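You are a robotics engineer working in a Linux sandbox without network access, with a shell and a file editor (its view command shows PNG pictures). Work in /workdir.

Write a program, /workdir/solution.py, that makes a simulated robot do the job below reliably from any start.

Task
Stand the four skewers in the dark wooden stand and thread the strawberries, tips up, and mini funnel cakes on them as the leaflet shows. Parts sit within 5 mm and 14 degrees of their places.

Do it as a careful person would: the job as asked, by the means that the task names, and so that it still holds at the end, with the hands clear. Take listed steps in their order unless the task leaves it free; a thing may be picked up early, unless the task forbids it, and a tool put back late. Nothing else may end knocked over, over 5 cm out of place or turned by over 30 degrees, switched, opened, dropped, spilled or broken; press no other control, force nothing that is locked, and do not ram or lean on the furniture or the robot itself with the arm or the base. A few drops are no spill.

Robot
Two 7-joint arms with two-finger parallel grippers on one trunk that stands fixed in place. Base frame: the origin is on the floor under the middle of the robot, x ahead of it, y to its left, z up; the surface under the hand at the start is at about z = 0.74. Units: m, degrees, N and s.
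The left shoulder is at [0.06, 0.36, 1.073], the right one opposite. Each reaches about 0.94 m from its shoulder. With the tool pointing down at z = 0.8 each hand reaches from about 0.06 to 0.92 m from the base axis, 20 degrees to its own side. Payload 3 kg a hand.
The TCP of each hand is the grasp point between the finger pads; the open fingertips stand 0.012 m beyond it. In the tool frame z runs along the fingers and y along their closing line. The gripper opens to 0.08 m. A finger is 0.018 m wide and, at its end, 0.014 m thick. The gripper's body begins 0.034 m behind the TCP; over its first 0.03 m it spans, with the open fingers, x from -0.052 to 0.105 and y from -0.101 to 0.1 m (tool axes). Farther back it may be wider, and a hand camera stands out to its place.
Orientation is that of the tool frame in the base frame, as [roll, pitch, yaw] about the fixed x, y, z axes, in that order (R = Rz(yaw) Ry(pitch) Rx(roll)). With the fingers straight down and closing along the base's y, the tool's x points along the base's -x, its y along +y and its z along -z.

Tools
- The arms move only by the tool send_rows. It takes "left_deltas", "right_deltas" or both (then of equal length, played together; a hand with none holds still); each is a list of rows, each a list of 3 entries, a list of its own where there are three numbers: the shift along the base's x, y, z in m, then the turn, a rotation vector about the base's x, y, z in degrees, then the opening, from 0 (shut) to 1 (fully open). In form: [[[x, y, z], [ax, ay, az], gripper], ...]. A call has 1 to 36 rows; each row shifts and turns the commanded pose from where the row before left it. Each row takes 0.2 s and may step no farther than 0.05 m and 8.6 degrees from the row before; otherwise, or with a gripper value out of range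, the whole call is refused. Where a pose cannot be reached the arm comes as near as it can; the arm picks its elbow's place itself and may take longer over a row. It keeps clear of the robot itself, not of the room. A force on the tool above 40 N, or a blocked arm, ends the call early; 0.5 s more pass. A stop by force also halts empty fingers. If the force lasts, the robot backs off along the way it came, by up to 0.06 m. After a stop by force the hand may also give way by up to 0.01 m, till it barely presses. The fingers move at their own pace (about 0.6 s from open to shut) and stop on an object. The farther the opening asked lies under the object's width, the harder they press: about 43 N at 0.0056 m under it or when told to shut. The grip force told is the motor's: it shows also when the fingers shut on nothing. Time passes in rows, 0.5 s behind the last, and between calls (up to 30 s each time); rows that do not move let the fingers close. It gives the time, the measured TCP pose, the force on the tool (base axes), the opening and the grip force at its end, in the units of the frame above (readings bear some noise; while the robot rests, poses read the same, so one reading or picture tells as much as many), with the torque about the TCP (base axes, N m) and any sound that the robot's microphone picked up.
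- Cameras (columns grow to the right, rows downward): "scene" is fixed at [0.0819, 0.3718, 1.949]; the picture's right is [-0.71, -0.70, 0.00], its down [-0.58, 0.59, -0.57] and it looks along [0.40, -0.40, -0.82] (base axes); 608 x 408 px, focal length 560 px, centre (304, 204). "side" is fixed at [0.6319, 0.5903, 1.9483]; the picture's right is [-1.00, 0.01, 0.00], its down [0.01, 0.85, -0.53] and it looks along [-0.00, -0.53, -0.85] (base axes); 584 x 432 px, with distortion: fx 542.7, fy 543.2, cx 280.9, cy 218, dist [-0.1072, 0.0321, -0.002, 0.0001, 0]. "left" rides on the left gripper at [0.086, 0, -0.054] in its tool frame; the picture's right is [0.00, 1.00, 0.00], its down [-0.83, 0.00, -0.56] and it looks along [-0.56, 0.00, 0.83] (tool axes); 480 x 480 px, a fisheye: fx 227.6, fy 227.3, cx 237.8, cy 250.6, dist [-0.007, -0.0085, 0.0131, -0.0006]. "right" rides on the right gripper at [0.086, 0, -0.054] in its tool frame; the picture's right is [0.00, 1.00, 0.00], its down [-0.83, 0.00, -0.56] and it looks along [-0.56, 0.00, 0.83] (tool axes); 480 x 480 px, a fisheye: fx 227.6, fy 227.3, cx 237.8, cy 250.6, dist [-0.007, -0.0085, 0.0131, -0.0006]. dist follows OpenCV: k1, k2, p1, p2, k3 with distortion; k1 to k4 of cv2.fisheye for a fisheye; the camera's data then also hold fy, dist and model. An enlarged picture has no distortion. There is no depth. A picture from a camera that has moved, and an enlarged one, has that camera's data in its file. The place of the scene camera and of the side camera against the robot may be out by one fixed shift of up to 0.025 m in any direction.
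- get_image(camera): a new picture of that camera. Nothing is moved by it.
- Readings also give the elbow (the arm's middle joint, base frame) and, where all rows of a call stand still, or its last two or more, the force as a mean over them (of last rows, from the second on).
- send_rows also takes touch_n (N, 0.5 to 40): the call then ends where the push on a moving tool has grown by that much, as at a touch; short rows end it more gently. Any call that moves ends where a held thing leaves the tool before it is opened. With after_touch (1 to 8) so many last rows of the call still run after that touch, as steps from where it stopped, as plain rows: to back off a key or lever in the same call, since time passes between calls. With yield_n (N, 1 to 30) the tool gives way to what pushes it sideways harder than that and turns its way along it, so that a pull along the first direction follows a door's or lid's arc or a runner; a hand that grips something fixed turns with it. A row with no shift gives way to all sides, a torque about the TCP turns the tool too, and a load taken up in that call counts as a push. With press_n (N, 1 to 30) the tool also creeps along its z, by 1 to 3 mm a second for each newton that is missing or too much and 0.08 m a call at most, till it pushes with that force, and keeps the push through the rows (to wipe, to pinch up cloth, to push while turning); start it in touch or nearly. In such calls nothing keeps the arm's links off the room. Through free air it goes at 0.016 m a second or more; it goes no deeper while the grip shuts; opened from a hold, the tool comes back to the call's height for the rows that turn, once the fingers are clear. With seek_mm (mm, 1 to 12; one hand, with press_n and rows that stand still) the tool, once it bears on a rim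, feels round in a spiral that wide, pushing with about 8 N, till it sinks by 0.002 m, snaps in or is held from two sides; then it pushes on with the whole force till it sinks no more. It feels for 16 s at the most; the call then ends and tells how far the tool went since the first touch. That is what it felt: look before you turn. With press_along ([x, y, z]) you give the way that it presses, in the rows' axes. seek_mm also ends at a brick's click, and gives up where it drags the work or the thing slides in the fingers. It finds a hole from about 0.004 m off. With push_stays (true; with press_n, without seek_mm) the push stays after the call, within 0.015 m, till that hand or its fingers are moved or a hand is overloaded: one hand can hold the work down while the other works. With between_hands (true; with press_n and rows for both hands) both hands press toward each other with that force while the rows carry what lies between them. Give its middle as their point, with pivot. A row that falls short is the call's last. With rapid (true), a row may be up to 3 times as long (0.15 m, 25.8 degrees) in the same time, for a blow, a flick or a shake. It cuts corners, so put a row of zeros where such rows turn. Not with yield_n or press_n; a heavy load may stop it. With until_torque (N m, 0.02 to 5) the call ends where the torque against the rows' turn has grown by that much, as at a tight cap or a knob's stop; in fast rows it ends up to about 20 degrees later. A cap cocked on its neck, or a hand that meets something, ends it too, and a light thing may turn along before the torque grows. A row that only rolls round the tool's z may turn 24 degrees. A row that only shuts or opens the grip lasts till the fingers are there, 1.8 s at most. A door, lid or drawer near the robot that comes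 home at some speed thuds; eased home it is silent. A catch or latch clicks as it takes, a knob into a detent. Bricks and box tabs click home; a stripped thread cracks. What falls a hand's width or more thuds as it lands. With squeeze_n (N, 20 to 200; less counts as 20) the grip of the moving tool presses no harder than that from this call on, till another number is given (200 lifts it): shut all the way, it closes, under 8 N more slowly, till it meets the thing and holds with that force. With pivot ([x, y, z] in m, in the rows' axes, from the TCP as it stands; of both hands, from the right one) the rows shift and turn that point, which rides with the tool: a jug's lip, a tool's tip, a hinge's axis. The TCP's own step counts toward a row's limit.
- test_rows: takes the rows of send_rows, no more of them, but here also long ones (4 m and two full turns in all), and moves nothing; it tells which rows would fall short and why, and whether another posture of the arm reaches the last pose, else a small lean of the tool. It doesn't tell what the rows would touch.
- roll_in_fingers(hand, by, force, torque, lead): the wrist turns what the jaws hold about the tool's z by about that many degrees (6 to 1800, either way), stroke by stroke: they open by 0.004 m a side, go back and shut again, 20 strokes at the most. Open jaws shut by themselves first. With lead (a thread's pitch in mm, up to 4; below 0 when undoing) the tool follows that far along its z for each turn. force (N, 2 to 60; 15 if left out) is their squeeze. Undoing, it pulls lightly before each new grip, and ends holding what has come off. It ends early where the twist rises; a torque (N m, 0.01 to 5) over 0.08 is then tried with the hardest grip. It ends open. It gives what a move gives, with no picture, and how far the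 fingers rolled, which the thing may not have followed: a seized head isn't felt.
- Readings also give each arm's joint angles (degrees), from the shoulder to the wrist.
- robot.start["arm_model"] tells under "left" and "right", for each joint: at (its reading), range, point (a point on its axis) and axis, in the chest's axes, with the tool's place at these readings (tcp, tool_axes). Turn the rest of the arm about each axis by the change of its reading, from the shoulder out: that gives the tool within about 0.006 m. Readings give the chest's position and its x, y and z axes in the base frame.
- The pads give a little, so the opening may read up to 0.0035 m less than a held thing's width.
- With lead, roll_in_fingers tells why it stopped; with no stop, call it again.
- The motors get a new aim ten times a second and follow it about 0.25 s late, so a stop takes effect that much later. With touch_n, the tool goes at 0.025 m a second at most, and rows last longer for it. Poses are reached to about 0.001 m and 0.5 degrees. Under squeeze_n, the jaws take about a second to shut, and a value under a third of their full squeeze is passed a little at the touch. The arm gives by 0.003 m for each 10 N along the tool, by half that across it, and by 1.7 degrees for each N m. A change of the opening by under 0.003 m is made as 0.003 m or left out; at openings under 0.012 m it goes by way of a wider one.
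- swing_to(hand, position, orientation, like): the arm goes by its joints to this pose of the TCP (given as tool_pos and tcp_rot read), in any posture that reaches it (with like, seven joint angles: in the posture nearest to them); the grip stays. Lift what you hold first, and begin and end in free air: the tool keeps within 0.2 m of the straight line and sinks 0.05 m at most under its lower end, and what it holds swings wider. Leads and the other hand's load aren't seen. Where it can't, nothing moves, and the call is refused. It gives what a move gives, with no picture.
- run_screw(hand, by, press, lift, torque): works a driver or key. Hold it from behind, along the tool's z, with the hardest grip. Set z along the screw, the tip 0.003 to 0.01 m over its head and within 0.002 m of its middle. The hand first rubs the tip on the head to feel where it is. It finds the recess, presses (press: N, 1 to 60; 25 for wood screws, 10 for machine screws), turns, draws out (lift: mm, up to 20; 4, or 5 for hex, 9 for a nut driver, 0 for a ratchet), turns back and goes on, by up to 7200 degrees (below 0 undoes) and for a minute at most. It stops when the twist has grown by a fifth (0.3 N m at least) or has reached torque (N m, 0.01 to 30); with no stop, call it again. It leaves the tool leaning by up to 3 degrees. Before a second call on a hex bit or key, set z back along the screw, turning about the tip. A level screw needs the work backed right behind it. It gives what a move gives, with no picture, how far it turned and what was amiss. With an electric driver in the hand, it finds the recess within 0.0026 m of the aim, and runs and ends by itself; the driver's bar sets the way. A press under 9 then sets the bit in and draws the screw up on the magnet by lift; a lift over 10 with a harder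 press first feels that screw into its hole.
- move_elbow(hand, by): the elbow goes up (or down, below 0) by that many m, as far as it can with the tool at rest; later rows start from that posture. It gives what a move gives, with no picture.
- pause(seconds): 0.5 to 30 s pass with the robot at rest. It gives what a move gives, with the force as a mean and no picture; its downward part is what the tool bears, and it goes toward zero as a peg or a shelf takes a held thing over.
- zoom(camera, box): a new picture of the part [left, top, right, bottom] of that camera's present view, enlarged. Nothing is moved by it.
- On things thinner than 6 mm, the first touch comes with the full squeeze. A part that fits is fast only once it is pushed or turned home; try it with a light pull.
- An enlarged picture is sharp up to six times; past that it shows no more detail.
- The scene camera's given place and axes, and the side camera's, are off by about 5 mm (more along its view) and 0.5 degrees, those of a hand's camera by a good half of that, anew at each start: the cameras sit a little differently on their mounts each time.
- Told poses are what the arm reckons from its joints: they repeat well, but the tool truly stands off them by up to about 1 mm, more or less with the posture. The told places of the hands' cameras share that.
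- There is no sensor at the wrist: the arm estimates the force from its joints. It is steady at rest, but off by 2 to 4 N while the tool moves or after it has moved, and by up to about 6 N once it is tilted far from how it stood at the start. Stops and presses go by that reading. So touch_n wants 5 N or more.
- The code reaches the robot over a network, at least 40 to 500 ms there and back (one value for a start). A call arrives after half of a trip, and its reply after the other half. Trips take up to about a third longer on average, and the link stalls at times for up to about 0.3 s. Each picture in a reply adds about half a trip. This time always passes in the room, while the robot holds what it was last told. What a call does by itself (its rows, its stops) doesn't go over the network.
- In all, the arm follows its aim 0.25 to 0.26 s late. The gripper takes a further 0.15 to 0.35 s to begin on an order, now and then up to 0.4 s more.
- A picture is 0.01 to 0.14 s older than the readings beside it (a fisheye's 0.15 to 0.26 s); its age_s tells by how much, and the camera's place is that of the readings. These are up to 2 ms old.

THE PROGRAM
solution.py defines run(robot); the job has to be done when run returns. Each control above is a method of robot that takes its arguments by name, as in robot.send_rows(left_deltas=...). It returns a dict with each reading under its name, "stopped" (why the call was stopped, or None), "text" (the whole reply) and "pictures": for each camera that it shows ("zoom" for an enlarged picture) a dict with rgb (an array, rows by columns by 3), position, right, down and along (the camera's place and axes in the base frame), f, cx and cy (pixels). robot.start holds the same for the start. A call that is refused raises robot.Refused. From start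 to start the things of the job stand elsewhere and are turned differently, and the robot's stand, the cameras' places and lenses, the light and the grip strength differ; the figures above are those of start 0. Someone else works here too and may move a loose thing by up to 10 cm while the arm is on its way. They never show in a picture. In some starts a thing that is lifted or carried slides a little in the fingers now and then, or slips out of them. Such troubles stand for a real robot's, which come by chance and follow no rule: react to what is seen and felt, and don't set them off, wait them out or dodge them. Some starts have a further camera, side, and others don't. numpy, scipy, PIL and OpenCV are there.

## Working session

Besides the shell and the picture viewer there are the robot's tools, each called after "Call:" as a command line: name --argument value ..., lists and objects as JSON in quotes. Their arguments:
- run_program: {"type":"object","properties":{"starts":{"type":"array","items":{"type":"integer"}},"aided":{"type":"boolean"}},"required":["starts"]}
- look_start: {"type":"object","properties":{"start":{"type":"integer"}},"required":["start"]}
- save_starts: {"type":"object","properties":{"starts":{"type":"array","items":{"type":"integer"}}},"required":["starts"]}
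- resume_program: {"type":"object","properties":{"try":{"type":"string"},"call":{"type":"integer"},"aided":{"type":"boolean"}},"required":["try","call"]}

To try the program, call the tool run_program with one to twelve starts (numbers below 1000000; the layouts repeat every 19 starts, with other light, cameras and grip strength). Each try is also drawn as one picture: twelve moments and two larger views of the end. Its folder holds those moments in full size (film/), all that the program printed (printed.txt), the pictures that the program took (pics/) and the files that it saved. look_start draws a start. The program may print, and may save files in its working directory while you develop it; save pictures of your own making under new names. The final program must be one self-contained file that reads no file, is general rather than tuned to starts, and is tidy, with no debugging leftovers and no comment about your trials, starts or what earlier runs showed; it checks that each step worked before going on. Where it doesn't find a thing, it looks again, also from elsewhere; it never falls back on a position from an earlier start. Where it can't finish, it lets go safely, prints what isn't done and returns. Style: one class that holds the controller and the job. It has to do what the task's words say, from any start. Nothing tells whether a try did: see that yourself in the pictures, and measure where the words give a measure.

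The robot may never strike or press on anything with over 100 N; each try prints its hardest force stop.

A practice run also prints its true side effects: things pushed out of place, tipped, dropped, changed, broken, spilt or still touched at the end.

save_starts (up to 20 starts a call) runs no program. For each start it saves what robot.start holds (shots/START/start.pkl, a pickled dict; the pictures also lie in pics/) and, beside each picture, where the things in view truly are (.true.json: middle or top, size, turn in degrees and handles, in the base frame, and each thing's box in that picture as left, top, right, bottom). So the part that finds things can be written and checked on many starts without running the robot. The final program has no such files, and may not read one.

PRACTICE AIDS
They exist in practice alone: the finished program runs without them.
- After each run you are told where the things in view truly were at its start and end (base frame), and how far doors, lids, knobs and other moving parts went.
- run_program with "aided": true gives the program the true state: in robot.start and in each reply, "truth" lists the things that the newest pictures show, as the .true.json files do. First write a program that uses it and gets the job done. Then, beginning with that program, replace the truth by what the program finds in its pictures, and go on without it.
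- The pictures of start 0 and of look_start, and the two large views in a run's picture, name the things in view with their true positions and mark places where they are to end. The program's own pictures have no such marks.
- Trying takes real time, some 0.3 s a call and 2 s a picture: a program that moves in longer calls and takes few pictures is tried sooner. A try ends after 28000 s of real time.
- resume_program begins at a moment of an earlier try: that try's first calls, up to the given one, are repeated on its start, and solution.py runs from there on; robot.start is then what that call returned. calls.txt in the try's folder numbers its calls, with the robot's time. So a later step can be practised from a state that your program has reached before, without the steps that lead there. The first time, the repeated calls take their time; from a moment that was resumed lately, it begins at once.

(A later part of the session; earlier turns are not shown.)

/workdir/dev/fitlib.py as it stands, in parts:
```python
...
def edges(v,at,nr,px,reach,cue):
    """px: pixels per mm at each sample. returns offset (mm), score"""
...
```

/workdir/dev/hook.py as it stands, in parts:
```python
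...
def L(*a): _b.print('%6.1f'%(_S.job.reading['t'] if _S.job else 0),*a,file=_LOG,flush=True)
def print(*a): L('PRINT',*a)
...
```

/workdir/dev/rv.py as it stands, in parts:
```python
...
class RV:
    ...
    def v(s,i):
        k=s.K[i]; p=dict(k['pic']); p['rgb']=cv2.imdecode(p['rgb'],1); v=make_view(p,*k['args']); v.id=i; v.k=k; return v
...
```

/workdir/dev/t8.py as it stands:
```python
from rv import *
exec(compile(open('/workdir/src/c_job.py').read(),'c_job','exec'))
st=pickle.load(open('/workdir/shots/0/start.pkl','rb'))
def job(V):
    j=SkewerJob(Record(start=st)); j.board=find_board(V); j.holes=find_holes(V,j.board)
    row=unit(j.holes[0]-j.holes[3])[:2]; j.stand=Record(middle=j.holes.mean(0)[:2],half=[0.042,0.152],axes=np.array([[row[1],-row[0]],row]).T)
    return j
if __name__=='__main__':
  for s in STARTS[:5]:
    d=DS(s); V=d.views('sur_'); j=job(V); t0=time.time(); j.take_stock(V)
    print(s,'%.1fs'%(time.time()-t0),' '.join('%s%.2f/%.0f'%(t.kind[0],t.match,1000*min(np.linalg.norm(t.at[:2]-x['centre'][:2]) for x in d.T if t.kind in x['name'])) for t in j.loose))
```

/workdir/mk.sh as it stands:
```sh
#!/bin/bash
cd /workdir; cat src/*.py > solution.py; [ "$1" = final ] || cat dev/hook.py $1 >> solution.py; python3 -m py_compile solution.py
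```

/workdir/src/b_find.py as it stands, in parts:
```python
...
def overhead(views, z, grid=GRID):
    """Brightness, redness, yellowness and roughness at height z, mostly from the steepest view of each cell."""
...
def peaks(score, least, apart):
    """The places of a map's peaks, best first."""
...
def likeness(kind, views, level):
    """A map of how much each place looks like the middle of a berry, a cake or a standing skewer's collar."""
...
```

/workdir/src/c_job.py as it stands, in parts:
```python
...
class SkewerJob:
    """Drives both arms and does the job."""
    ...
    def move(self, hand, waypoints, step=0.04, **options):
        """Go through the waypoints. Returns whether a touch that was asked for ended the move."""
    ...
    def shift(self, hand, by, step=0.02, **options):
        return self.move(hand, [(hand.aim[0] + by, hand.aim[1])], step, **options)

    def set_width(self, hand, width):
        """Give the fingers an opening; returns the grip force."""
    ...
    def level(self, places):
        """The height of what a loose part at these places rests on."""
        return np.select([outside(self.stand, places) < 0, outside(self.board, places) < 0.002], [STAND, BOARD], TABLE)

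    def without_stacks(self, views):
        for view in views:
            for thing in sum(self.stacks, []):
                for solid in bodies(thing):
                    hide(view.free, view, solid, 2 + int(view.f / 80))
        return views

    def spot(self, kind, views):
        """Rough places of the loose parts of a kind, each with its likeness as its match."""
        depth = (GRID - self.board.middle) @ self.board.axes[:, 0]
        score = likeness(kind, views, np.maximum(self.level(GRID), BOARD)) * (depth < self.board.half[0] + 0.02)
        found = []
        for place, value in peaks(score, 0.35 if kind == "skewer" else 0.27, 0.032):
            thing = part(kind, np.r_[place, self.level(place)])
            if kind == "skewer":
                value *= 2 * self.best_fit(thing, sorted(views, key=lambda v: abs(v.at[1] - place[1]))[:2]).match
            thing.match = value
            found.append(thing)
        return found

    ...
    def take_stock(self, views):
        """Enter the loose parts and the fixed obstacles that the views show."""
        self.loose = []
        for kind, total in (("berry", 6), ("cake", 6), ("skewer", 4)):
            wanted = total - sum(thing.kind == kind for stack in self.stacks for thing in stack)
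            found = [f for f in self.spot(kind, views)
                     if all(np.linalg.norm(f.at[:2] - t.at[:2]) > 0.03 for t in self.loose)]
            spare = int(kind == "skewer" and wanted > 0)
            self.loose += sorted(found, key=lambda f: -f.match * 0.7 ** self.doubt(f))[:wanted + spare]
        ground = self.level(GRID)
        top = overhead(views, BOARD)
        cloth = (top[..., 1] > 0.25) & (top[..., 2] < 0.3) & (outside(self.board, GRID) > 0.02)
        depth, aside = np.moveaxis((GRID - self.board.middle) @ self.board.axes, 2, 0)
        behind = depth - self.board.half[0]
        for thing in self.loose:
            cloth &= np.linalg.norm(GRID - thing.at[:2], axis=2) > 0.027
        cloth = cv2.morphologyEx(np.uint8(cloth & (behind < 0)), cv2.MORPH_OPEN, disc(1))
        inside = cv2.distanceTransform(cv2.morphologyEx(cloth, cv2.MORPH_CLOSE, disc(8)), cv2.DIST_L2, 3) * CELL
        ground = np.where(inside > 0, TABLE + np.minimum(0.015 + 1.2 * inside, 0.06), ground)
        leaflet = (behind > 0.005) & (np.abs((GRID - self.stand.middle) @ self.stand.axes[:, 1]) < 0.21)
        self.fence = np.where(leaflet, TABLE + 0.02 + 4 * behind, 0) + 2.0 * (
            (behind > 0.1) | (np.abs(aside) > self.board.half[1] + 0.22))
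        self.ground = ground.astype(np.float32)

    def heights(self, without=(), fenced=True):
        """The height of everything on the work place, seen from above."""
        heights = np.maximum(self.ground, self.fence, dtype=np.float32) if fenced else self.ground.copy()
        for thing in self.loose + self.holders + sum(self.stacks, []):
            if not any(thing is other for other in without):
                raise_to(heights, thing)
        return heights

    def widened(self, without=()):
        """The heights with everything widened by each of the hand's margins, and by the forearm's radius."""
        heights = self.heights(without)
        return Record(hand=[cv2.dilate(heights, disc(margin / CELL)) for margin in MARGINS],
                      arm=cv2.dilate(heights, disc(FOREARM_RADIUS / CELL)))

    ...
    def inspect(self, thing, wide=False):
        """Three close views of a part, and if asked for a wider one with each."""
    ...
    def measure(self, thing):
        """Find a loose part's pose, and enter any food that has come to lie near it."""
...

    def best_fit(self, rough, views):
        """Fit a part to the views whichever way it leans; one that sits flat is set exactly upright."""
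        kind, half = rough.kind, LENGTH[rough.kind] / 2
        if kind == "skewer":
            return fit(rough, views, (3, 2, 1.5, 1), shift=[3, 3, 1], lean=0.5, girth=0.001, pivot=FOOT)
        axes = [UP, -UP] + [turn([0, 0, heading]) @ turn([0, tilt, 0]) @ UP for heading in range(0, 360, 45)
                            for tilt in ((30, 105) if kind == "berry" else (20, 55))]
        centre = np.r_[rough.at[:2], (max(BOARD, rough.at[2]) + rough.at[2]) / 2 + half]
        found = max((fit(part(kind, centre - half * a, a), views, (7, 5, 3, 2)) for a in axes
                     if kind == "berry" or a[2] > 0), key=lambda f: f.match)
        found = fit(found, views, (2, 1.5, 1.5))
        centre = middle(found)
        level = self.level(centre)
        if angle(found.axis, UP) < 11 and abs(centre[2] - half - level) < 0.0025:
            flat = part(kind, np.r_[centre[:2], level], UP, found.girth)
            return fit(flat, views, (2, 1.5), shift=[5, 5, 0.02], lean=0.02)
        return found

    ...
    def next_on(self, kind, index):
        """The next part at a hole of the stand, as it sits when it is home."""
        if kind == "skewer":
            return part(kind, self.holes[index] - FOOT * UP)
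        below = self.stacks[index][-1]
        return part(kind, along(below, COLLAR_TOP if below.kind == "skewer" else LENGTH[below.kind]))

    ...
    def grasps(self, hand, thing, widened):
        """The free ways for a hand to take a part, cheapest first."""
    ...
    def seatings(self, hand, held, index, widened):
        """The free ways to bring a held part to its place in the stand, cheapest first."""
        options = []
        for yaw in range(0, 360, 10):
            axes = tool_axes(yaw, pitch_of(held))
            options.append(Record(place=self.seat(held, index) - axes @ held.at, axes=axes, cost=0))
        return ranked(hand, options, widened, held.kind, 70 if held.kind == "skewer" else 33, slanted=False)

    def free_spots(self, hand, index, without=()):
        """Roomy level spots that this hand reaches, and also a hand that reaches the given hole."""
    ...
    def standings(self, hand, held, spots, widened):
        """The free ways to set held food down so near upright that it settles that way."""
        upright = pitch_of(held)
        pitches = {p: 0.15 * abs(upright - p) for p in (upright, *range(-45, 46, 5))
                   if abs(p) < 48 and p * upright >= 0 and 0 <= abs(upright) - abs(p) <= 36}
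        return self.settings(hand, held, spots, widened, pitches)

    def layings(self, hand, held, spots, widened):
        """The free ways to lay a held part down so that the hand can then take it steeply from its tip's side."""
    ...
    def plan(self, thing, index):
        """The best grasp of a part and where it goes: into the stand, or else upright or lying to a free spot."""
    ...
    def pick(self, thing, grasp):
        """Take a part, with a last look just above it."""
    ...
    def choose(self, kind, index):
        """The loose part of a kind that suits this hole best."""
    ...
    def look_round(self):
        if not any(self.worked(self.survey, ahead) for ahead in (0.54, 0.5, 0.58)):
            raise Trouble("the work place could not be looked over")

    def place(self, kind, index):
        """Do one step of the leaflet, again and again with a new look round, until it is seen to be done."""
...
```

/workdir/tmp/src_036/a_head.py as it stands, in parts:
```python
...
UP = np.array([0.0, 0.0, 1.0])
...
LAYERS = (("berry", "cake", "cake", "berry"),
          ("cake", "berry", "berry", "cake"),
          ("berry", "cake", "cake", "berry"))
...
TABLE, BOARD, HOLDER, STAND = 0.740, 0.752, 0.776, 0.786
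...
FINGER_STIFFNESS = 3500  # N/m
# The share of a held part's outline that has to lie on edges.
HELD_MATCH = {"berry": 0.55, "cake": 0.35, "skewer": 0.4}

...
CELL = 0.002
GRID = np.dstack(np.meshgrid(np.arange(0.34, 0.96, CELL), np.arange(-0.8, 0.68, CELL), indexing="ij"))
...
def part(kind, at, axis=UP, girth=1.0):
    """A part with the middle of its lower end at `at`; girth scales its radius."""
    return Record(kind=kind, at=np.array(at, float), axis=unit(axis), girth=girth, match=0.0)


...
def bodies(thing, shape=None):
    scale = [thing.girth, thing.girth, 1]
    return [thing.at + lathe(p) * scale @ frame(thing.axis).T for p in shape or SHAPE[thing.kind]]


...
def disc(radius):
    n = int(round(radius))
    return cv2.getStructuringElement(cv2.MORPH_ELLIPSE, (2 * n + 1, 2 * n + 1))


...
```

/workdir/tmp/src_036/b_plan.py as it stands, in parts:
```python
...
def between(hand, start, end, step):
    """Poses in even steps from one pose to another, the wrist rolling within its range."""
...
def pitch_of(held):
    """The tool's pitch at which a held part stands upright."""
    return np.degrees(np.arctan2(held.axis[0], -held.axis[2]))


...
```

```bash
cd /workdir; grep -B2 "no free way" runs/037_start64/log.txt | cut -c1-200 | head -16; grep -B8 -A3 "touched something" runs/037_start75/log.txt | cut -c1-260;  grep -B6 -A3 "no loose cake" runs/037_start68/log.txt | cut -c1-260; grep survey runs/037_start68/log.txt | cut -c1-300 | tail -4; python3 dev/rv.py W300 N4 037_start64 119 121 123 120
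```

```text
 449.6 measure berry[586. 102. 752.] ax[ 0.   0.  57.3] g1.000 m0.83
 464.6     fit [119, 121, 123] berry[584.8 101.4 773.3] ax[ -3.3   3.3 -57.1] g1.016 m0.71 moved [ 0.1 -0.  -0.3]  err[ -1.2   1.4 -12.7] tilt 0
 464.6 PRINT Setback: there is no free way to take the berry
--
 926.8 measure berry[704. 392. 740.] ax[ 0.   0.  57.3] g1.000 m0.71
 937.5     fit [219, 221, 223] berry[708.1 378.2 759.4] ax[  0.   55.  -16.2] g1.016 m0.73 moved [0. 0. 0.]  err[ 1.1 -0.5 -1.4] tilt 106
 937.5 PRINT Setback: there is no free way to take the berry
--
 987.6 measure berry[704. 394. 740.] ax[ 0.   0.  57.3] g1.000 m0.70
 995.7     fit [237, 239, 241] berry[708.7 378.1 758. ] ax[ -1.5  55.3 -14.8] g1.009 m0.67 moved [ 0.1  0.  -0.6]  err[ 1.3 -0.5 -2.4] tilt 106
 995.7 PRINT Setback: there is no free way to take the berry
--
1253.2 measure berry[704. 394. 740.] ax[ 0.   0.  57.3] g1.000 m0.70
1268.0     fit [297, 299, 301] berry[708.5 378.  757.9] ax[ -1.7  55.4 -14.4] g1.005 m0.69 moved [-0.   0.  -0.5]  err[ 1.1 -0.5 -2.4] tilt 106
1268.0 PRINT Setback: there is no free way to take the berry
--
 667.2 bring ========== ('berry', 2) real 909
 667.2 measure berry[804. 100. 752.] ax[ 0.   0.  57.3] g1.000 m0.91
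 679.4     fit [167, 169, 171] berry[802.5 100.  752.2] ax[-3.1 -1.4 57.2] g1.021 m0.78 moved [-0.1 -0.1  0.1]  err[ 0.6 -0.4  0.1] tilt 0
 679.4     fit [167, 169, 171] berry[802.   99.8 752. ] ax[-0.  -0.  57.3] g1.020 m0.78 moved [0.4 0.2 0. ]  err[ 1.  -0.2  0. ] tilt 0
 679.4   plan left (30, 4) [801.8 101.7 769.3] yaw 95 lean [-29.9  -2.8] c3.4 -> stand [ 738.1 -167.3  866. ] yaw -180 lean [ -0. -30.] c2.3 j [ 20.  52.  13.  61. -11.  68.  32.]
 679.4 pick 
 686.3     fit [173] berry[800.6  99.7 752. ] ax[ 0.  -0.  57.3] g1.018 m0.87 moved [-1.4 -0.1 -0. ]  err[-0.4 -0.3 -0. ] tilt 0
 689.2    ! send_rows stopped in row 5 (left hand): the force on the tool changed by as much as was asked; the commanded pose now lies on the row's line, as far along as the tool got []
 691.0 PRINT Setback: the hand touched something on its way to the berry
 691.0 empty 
 691.0 empty 
 691.0 let_go 
 917.5   held 225 cake[ 0.6 -0.1 14.3] ax[  1.3   0.1 -57.3] g0.997 m0.65 first 0.65 d [ 0.1  0.  -0. ] gf 1.7 w 0.0517  err[1.5 1.6 0.7] tilt 1
 921.2 let_go 
 925.2 confirm 
 932.2     fit [226, 227, 228] cake[ 690.6 -142.   848.8] ax[ 0.5 -0.2 57.3] g1.002 m0.69 moved [-0.6 -0.6  0.8]  err[0.6 0.  0.8] tilt 0
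 932.2   confirm OK
 932.2 bring ========== ('cake', 2) real 1368
 932.2 PRINT Setback: no loose cake was found
 932.2 empty 
 932.2 empty 
 932.2 confirm 
 772.4 survey 
 792.9   survey b758,180:0.83 b604,142:0.80 c570,-638:0.33 holes [ 690.4 -179.4  786. ] [array([ 1.9, -1.6, -6.6]), array([-3.3, -1.2,  4.4])]
 940.3 survey 
 964.4   survey b604,142:0.81 c730,-618:0.28 holes [ 690.4 -179.4  786. ] [array([ 1.9, -1.6, -6.6]), array([-3.3, -1.2,  4.4])]
```

View /workdir/tmp/a.png

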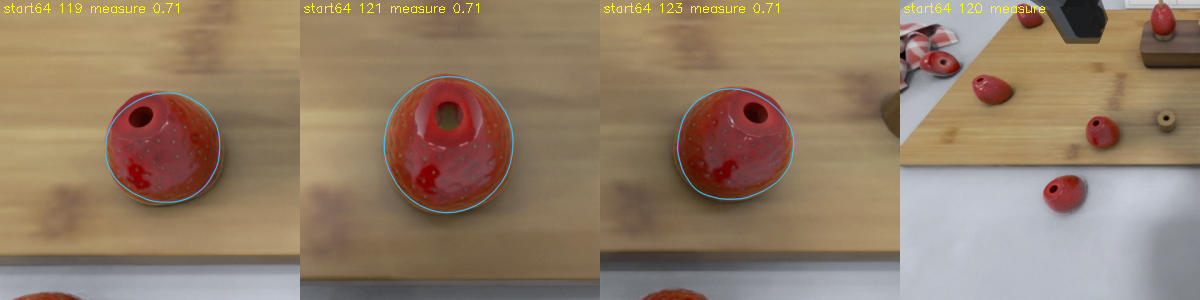

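```bash
cd /workdir; python3 dev/rv.py W400 N3 raw 037_start64 219-224; cp tmp/a.png tmp/b.png; cd dev; python3 - <<'E'
from t8 import *
R=RV('037_start68'); ids=[i for i,k in R.K.items() if k['tag']=='survey']; print(ids)
E
grep -n "689\.[0-9]\|686\.[0-9]\|687\.[0-9]\|691\.[0-9]" ../runs/037_start75/calls.txt | cut -c1-400
```

```text
[1, 2, 3, 4, 5, 6, 7, 8, 9, 10, 11, 12, 13, 14, 15, 16, 17, 18, 71, 72, 73, 74, 75, 76, 133, 134, 135, 136, 137, 138, 195, 196, 197, 198, 199, 200, 232, 233, 234, 235, 236, 237]
486:486 686.3 s send_rows
487:487 686.5 s zoom
488:488 687.9 s send_rows
489:489 689.2 s pause
490:490 691.0 s send_rows
```

View /workdir/tmp/b.png

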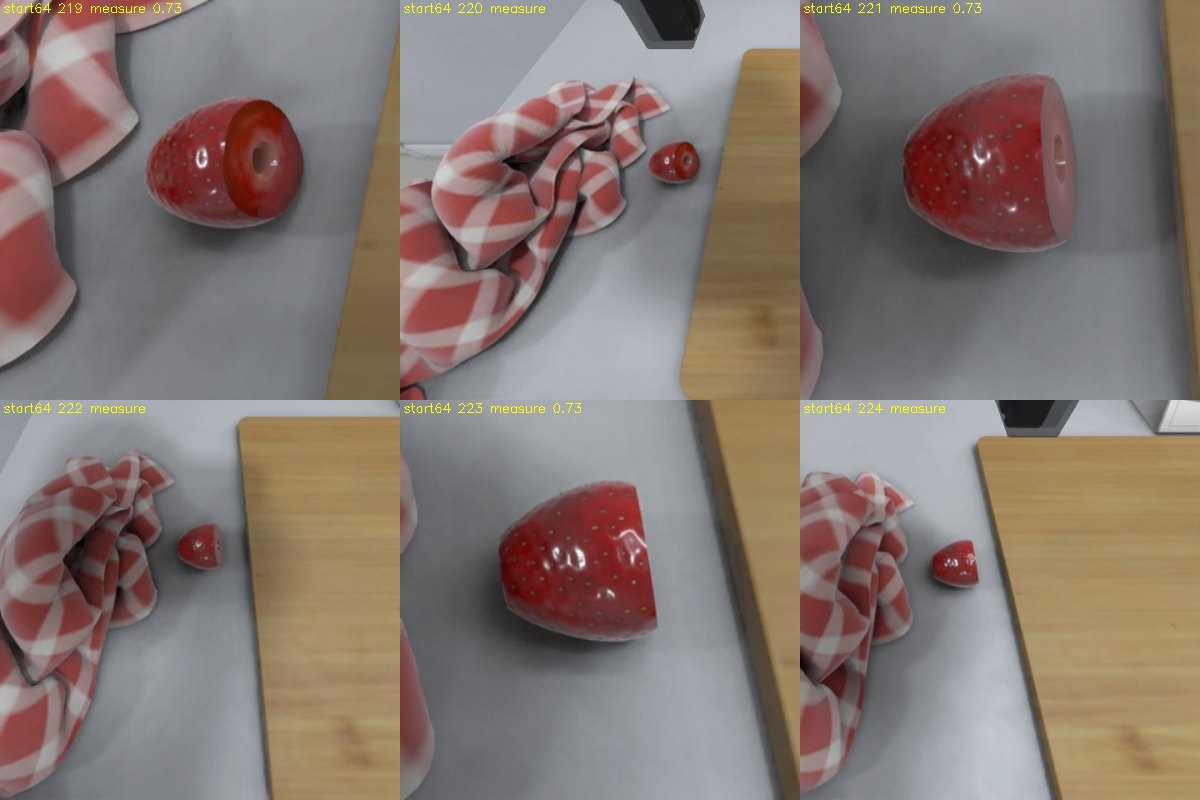

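```bash
cd /workdir/dev; cat >> t8.py <<'E'
def surveys(R):
    ids=[i for i,k in R.K.items() if k['tag']=='survey' and np.abs(k['args'][1]).max()>0 and k['pic']['f']<300]
    out=[]
    for i in ids:
        if out and len(out[-1])<6 and i-out[-1][-1]<8: out[-1].append(i)
        else: out.append([i])
    return out
def hmap(j,box=None,name='/workdir/tmp/a.png',V=None):
    h=j.heights(); im=cv2.applyColorMap(np.uint8(np.clip((h-0.735)/0.12,0,1)*255),cv2.COLORMAP_TURBO)[::-1,::-1]
    if V is not None:
        top=overhead(V,BOARD); l=top[...,0]; r=np.exp(l+top[...,1]*2/3+top[...,2]/3); g=r/np.exp(top[...,1]); b=g/np.exp(top[...,2])
        im=np.vstack([im,np.uint8(np.clip(np.dstack([b,g,r]),0,255))[::-1,::-1]])
    cv2.imwrite(name,cv2.resize(im,None,fx=1.6,fy=1.6))
E
cat > t14.py <<'E'
from t8 import *
R=RV('037_start64'); S=surveys(R); print(S); j=job([R.v(i) for i in S[0]]); V=[R.v(i) for i in S[-1]]
for kinds in (("skewer",)*4,)+LAYERS[:2]:
    for i,k in enumerate(kinds): j.stacks[i].append(j.next_on(k,i))
j.take_stock(j.without_stacks(V)); th=min(j.loose,key=lambda t:np.linalg.norm(t.at[:2]-[.707,.395])); j.loose=[th]
vars(th).update(vars(part('berry',[.7081,.3782,.7594],[0,55,-16.2],1.016)))
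hmap(j,V=V); W=j.widened([th])
for h in j.hands:
    G=j.grasps(h,th,W); print(h.name,len(G),[(g.key,round(g.cost,1)) for g in G[:12]])
    sp=j.free_spots(h,3,[th]); print(len(sp))
    for g in G[:6]: print(g.key,pitch_of(g.held),len(j.standings(h,g.held,sp,W)),len(j.layings(h,g.held,sp,W)))
E
python3 t14.py
```

```text
[[7, 8, 9, 16, 17, 18], [71, 72, 73, 74, 75, 76], [128, 129, 130, 131, 132, 133], [151, 152, 153, 154, 155, 156], [213, 214, 215, 216, 217, 218], [228, 229, 230, 231, 232, 233], [246, 247, 248, 249, 250, 251], [306, 307, 308, 309, 310, 311], [324, 325, 326, 327, 328, 329], [342, 343, 344, 345, 346, 347], [360, 361, 362, 363, 364, 365], [378, 379, 380, 381, 382, 383], [396, 397, 398, 399, 400, 401], [414, 415, 416, 417, 418, 419], [432, 433, 434, 435, 436, 437], [450, 451, 452, 453, 454, 455], [468, 469, 470, 471, 472, 473]]
right 0 []
8
left 0 []
8
```

View /workdir/tmp/a.png

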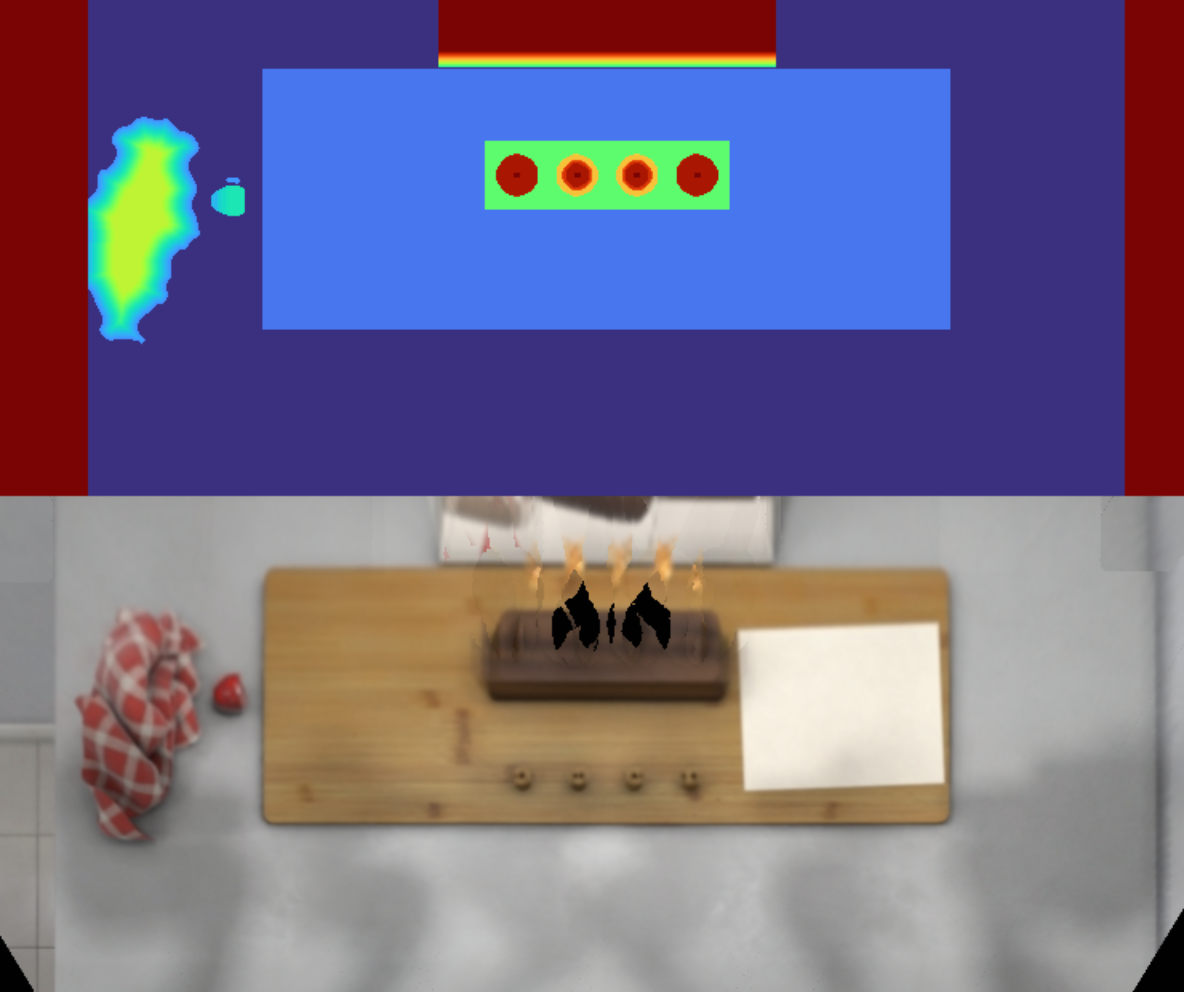

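```bash
cd /workdir/dev; cat > t15.py <<'E'
from t8 import *
from multiprocessing import Pool
def one(run):
    R=RV(run); S=surveys(R); V=[R.v(i) for i in S[0]]; j=job(V)
    T={tuple(x['centre']):x for k in list(R.K.values())[:40] for x in k['truth'] or [] if 'cake' in x['name']}
    depth=(GRID-j.board.middle)@j.board.axes[:,0]
    sc=likeness('cake',V,np.maximum(j.level(GRID),BOARD))*(depth<j.board.half[0]+0.02); P_=peaks(sc,0.05,0.032)
    d=lambda p:min(np.linalg.norm(p-c[:2]) for c in T)
    return run+' good '+' '.join('%.2f'%v+('(%.0f,%.0f)'%tuple(p*1000) if v<0.4 else '') for p,v in P_ if d(p)<0.015)+' bad '+' '.join('%.2f(%.0f,%.0f)'%(v,*p*1000) for p,v in [x for x in P_ if d(x[0])>=0.015][:3])
if __name__=='__main__':
    runs=[r.split('/')[-1] for r in sorted(glob.glob('/workdir/runs/0*_*')) if r.split('/')[-1][:3] in ('036','037')]
    with Pool(2) as p:
        for l in p.imap(one,runs): print(l)
E
python3 t15.py; cd ..; python3 dev/rv.py W500 N2 raw 037_start68 7 232
```

```text
036_start57 good 0.50 0.46 0.44 0.42 0.38(736,-596) 0.38(652,-532) bad 0.22(828,78) 0.19(762,138) 0.19(684,44)
036_start58 good 0.64 0.61 0.60 0.58 0.55 0.47 bad 0.23(630,222) 0.20(746,214) 0.18(666,106)
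036_start60 good 0.48 0.42 0.39(770,-376) 0.39(776,-264) 0.37(472,-236) 0.36(608,-246) bad 0.14(644,308) 0.11(728,366) 0.09(760,372)
036_start63 good 0.55 0.50 0.47 0.44 0.43 0.42 bad 0.19(756,170) 0.18(670,218) 0.09(582,292)
036_start64 good 0.52 0.51 0.46 0.42 0.40 0.40 bad 0.19(808,290) 0.19(744,180) 0.13(654,268)
036_start65 good 0.73 0.71 0.69 0.66 0.58 0.56 bad 0.19(778,24) 0.18(630,22) 0.16(684,82)
036_start66 good 0.71 0.68 0.67 0.54 0.53 0.45 bad 0.17(682,188) 0.15(632,174) 0.14(604,98)
036_start67 good 0.53 0.53 0.49 0.47 0.46 0.41 bad 0.19(740,122) 0.17(690,112) 0.11(774,126)
037_start64 good 0.52 0.50 0.47 0.42 0.40 0.40(738,-348) bad 0.21(810,288) 0.20(744,180) 0.13(640,264)
037_start68 good 0.43 0.37(568,-500) 0.33(702,-402) 0.31(572,-638) 0.29(696,-476) 0.23(730,-618) bad 0.19(606,140) 0.19(700,42) 0.18(750,176)
037_start69 good 0.50 0.47 0.45 0.40 0.40(820,-466) 0.33(644,-568) bad 0.23(818,232) 0.21(758,160) 0.20(668,176)
037_start70 good 0.49 0.46 0.43 0.43 0.38(778,-490) 0.35(574,-618) bad 0.19(784,56) 0.18(756,140) 0.10(762,-462)
037_start71 good 0.67 0.65 0.65 0.63 0.62 0.54 bad 0.21(770,218) 0.19(678,232) 0.17(678,296)
037_start72 good 0.66 0.62 0.60 0.57 0.49 0.48 bad 0.18(696,232) 0.17(626,220) 0.13(776,362)
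037_start73 good 0.65 0.60 0.60 0.60 0.53 0.47 bad 0.18(728,214) 0.16(630,278) 0.16(750,280)
037_start74 good 0.53 0.51 0.50 0.47 0.46 0.45 bad 0.22(690,212) 0.19(756,222) 0.16(604,168)
037_start75 good 0.65 0.65 0.64 0.58 0.58 0.58 bad 0.17(698,184) 0.17(796,100) 0.15(684,112)
037_start78 good 0.64 0.59 0.56 0.53 0.53 0.50 bad 0.23(626,218) 0.19(700,168) 0.12(754,320)
037_start80 good 0.53 0.49 0.49 0.46 0.40 0.38(774,-486) bad 0.20(780,274) 0.20(762,176) 0.18(648,238)
037_start81 good 0.54 0.50 0.50 0.49 0.47 0.45 bad 0.18(772,192) 0.17(694,92) 0.15(600,142)
```

View /workdir/tmp/a.png

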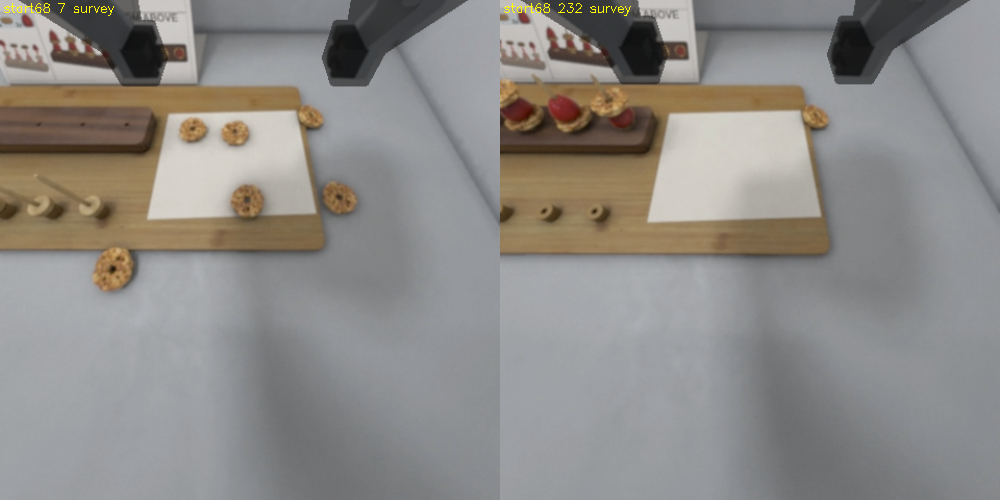

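```bash
cd /workdir; cat > dev/sub.py <<'E'
def sub(f,a,b):
    f='/workdir/src/'+f; s=open(f).read(); assert s.count(a)==1,(f,a,s.count(a)); open(f,'w').write(s.replace(a,b))
E
cd dev; python3 - <<'E'
from sub import sub
sub('a_head.py','''# The share of a held part's outline that has to lie on edges.
''','''# How much a place has to look like a part, and the share of a held part's outline that has to lie on edges.
LEAST_LIKENESS = {"berry": 0.25, "cake": 0.12, "skewer": 0.35}
''')
sub('c_job.py','peaks(score, 0.35 if kind == "skewer" else 0.27, 0.032)','peaks(score, LEAST_LIKENESS[kind], 0.032)')
sub('c_job.py','''        inside = cv2.distanceTransform(cv2.morphologyEx(cloth, cv2.MORPH_CLOSE, disc(8)), cv2.DIST_L2, 3) * CELL
''','''        _, patches, stats, _ = cv2.connectedComponentsWithStats(cloth)
        cloth &= stats[patches, cv2.CC_STAT_AREA] * CELL ** 2 > 0.0002
        inside = cv2.distanceTransform(cv2.morphologyEx(cloth, cv2.MORPH_CLOSE, disc(8)), cv2.DIST_L2, 3) * CELL
''')
sub('c_job.py','''                     if kind == "berry" or a[2] > 0), key=lambda f: f.match)
''','''                     if kind == "berry" or a[2] > 0), key=self.merit)
''')
sub('c_job.py','''    def best_fit(self, rough, views):
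''','''    def merit(self, thing):
        """A fitted part's match, less a charge for reaching into what it should rest on."""
        points = np.vstack(bodies(thing))
        return thing.match - 30 * max(self.level(points).min() - points[:, 2].min() - 0.004, 0)

    def best_fit(self, rough, views):
''')
E
python3 t14.py | tail -12; python3 - <<'E'
from t8 import *
R=RV('037_start64'); S=surveys(R); j=job([R.v(i) for i in S[0]])
f=j.best_fit(part('berry',[.586,.102,.752]),[R.v(i) for i in (119,121,123)]); print(f.at*1000,f.axis,f.match)
R=RV('036_start60'); print([x for x in R.K[47]['truth'] if 'skewer' in x['name']])
E
```

```text
[[7, 8, 9, 16, 17, 18], [71, 72, 73, 74, 75, 76], [128, 129, 130, 131, 132, 133], [151, 152, 153, 154, 155, 156], [213, 214, 215, 216, 217, 218], [228, 229, 230, 231, 232, 233], [246, 247, 248, 249, 250, 251], [306, 307, 308, 309, 310, 311], [324, 325, 326, 327, 328, 329], [342, 343, 344, 345, 346, 347], [360, 361, 362, 363, 364, 365], [378, 379, 380, 381, 382, 383], [396, 397, 398, 399, 400, 401], [414, 415, 416, 417, 418, 419], [432, 433, 434, 435, 436, 437], [450, 451, 452, 453, 454, 455], [468, 469, 470, 471, 472, 473]]
right 0 []
8
left 108 [((120, 2), np.float64(4.8)), ((-105, 0), np.float64(4.9)), ((125, 2), np.float64(5.0)), ((-110, 2), np.float64(5.3)), ((115, 4), np.float64(5.3)), ((120, 4), np.float64(5.5)), ((-105, 2), np.float64(5.6)), ((-115, 2), np.float64(5.7)), ((125, 4), np.float64(5.7)), ((-110, 4), np.float64(5.9)), ((130, 4), np.float64(6.0)), ((115, 6), np.float64(6.0))]
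8
(120, 2) 120.00000000014467 0 34
(-105, 0) -105.00000000014468 0 36
(125, 2) 125.0000000001447 0 33
(-110, 2) -110.00000000014467 0 33
(115, 4) 115.00000000014468 0 34
(120, 4) 120.00000000014467 0 34
[584.5 101.9 752. ] [0. 0. 1.] 0.7369688192518709
[{'name': 'bamboo skewer', 'centre': [0.69, 0.085, 0.828], 'size': [0.027, 0.027, 0.132], 'yaw': -55.0, 'tilt': 0, 'foot_top_z': [0.762, 0.894]}, {'name': 'bamboo skewer', 'centre': [0.634, -0.027, 0.78], 'size': [0.027, 0.027, 0.132], 'yaw': -72.0, 'tilt': 67, 'foot_top_z': [0.739, 0.822]}, {'name': 'bamboo skewer', 'centre': [0.55, -0.065, 0.818], 'size': [0.027, 0.027, 0.132], 'yaw': -90.0, 'tilt': 0, 'foot_top_z': [0.752, 0.884]}, {'name': 'bamboo skewer', 'centre': [0.55, -0.135, 0.818], 'size': [0.027, 0.027, 0.132], 'yaw': -90.0, 'tilt': 0, 'foot_top_z': [0.752, 0.884]}]
```

```bash
cd /workdir; cat > dev/e40.py <<'E'

def _drop(s,hand,index,rng):
    end=s.seatings(hand,hand.held,index,s.widened())[0]; goal=end.place+UP*0.054; f=rng.uniform(0.1,1.0)
    (pl,ax)=between(hand,(np.r_[hand.aim[0][:2],goal[2]],hand.aim[1]),(goal,end.axes),0.002)[:][0]
    way=between(hand,(np.r_[hand.aim[0][:2],goal[2]],hand.aim[1]),(goal,end.axes),0.004); pl,ax=way[int(f*(len(way)-1))]
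    s.move(hand,[(np.r_[hand.aim[0][:2],goal[2]],hand.aim[1]),(pl+np.r_[0,rng.uniform(-.02,.02),0],ax)])
    hand.width=0.04; hand.held=None; s.shift(hand,np.r_[rng.uniform(-.01,.01,2),0.0],0.004); s.set_width(hand,0.04); s.shift(hand,UP*0.05)
def _run(s):
    rng=np.random.default_rng(int(abs(s.hands[0].lens['f'])*1000)); s.look_round(); m=int(rng.integers(0,3)); L('placing',m)
    for i in range(4):
        if i<m: s.place('skewer',i); continue
        try:
            th=s.choose('skewer',i); s.measure(th); p=s.plan(th,i); s.pick(th,p.grasp); _drop(s,p.grasp.hand,i,rng)
        except Trouble as e: L('skip',e)
    seen={}
    _mk=s.view
    def view(h,p):
        for x in _S.truth or []:
            if 'skewer' in x['name']: seen[tuple(np.round(x['centre'],2))]=x
        return _mk(h,p)
    s.view=view; s.look_round()
    s.shift(s.hands[1],UP*0.001); 
    for x in list(seen.values()):
        L('TRUE',x)
        if x['tilt']>10:
            c=np.array(x['centre'])+np.r_[rng.normal(0,.006,2),0]; th=part('berry',c-0.017*UP); _S.tag='lying'; n=_S.n
            s.look0=s.look; s.look=lambda h,p,m:s.look0(h,[c],0.09)
            s.inspect(th); del s.look; L('VIEWS',list(range(n+1,_S.n+1)),x['centre'],x['tilt'])
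SkewerJob.run=_run
E
./mk.sh dev/e40.py
```

```text
(no output)
```

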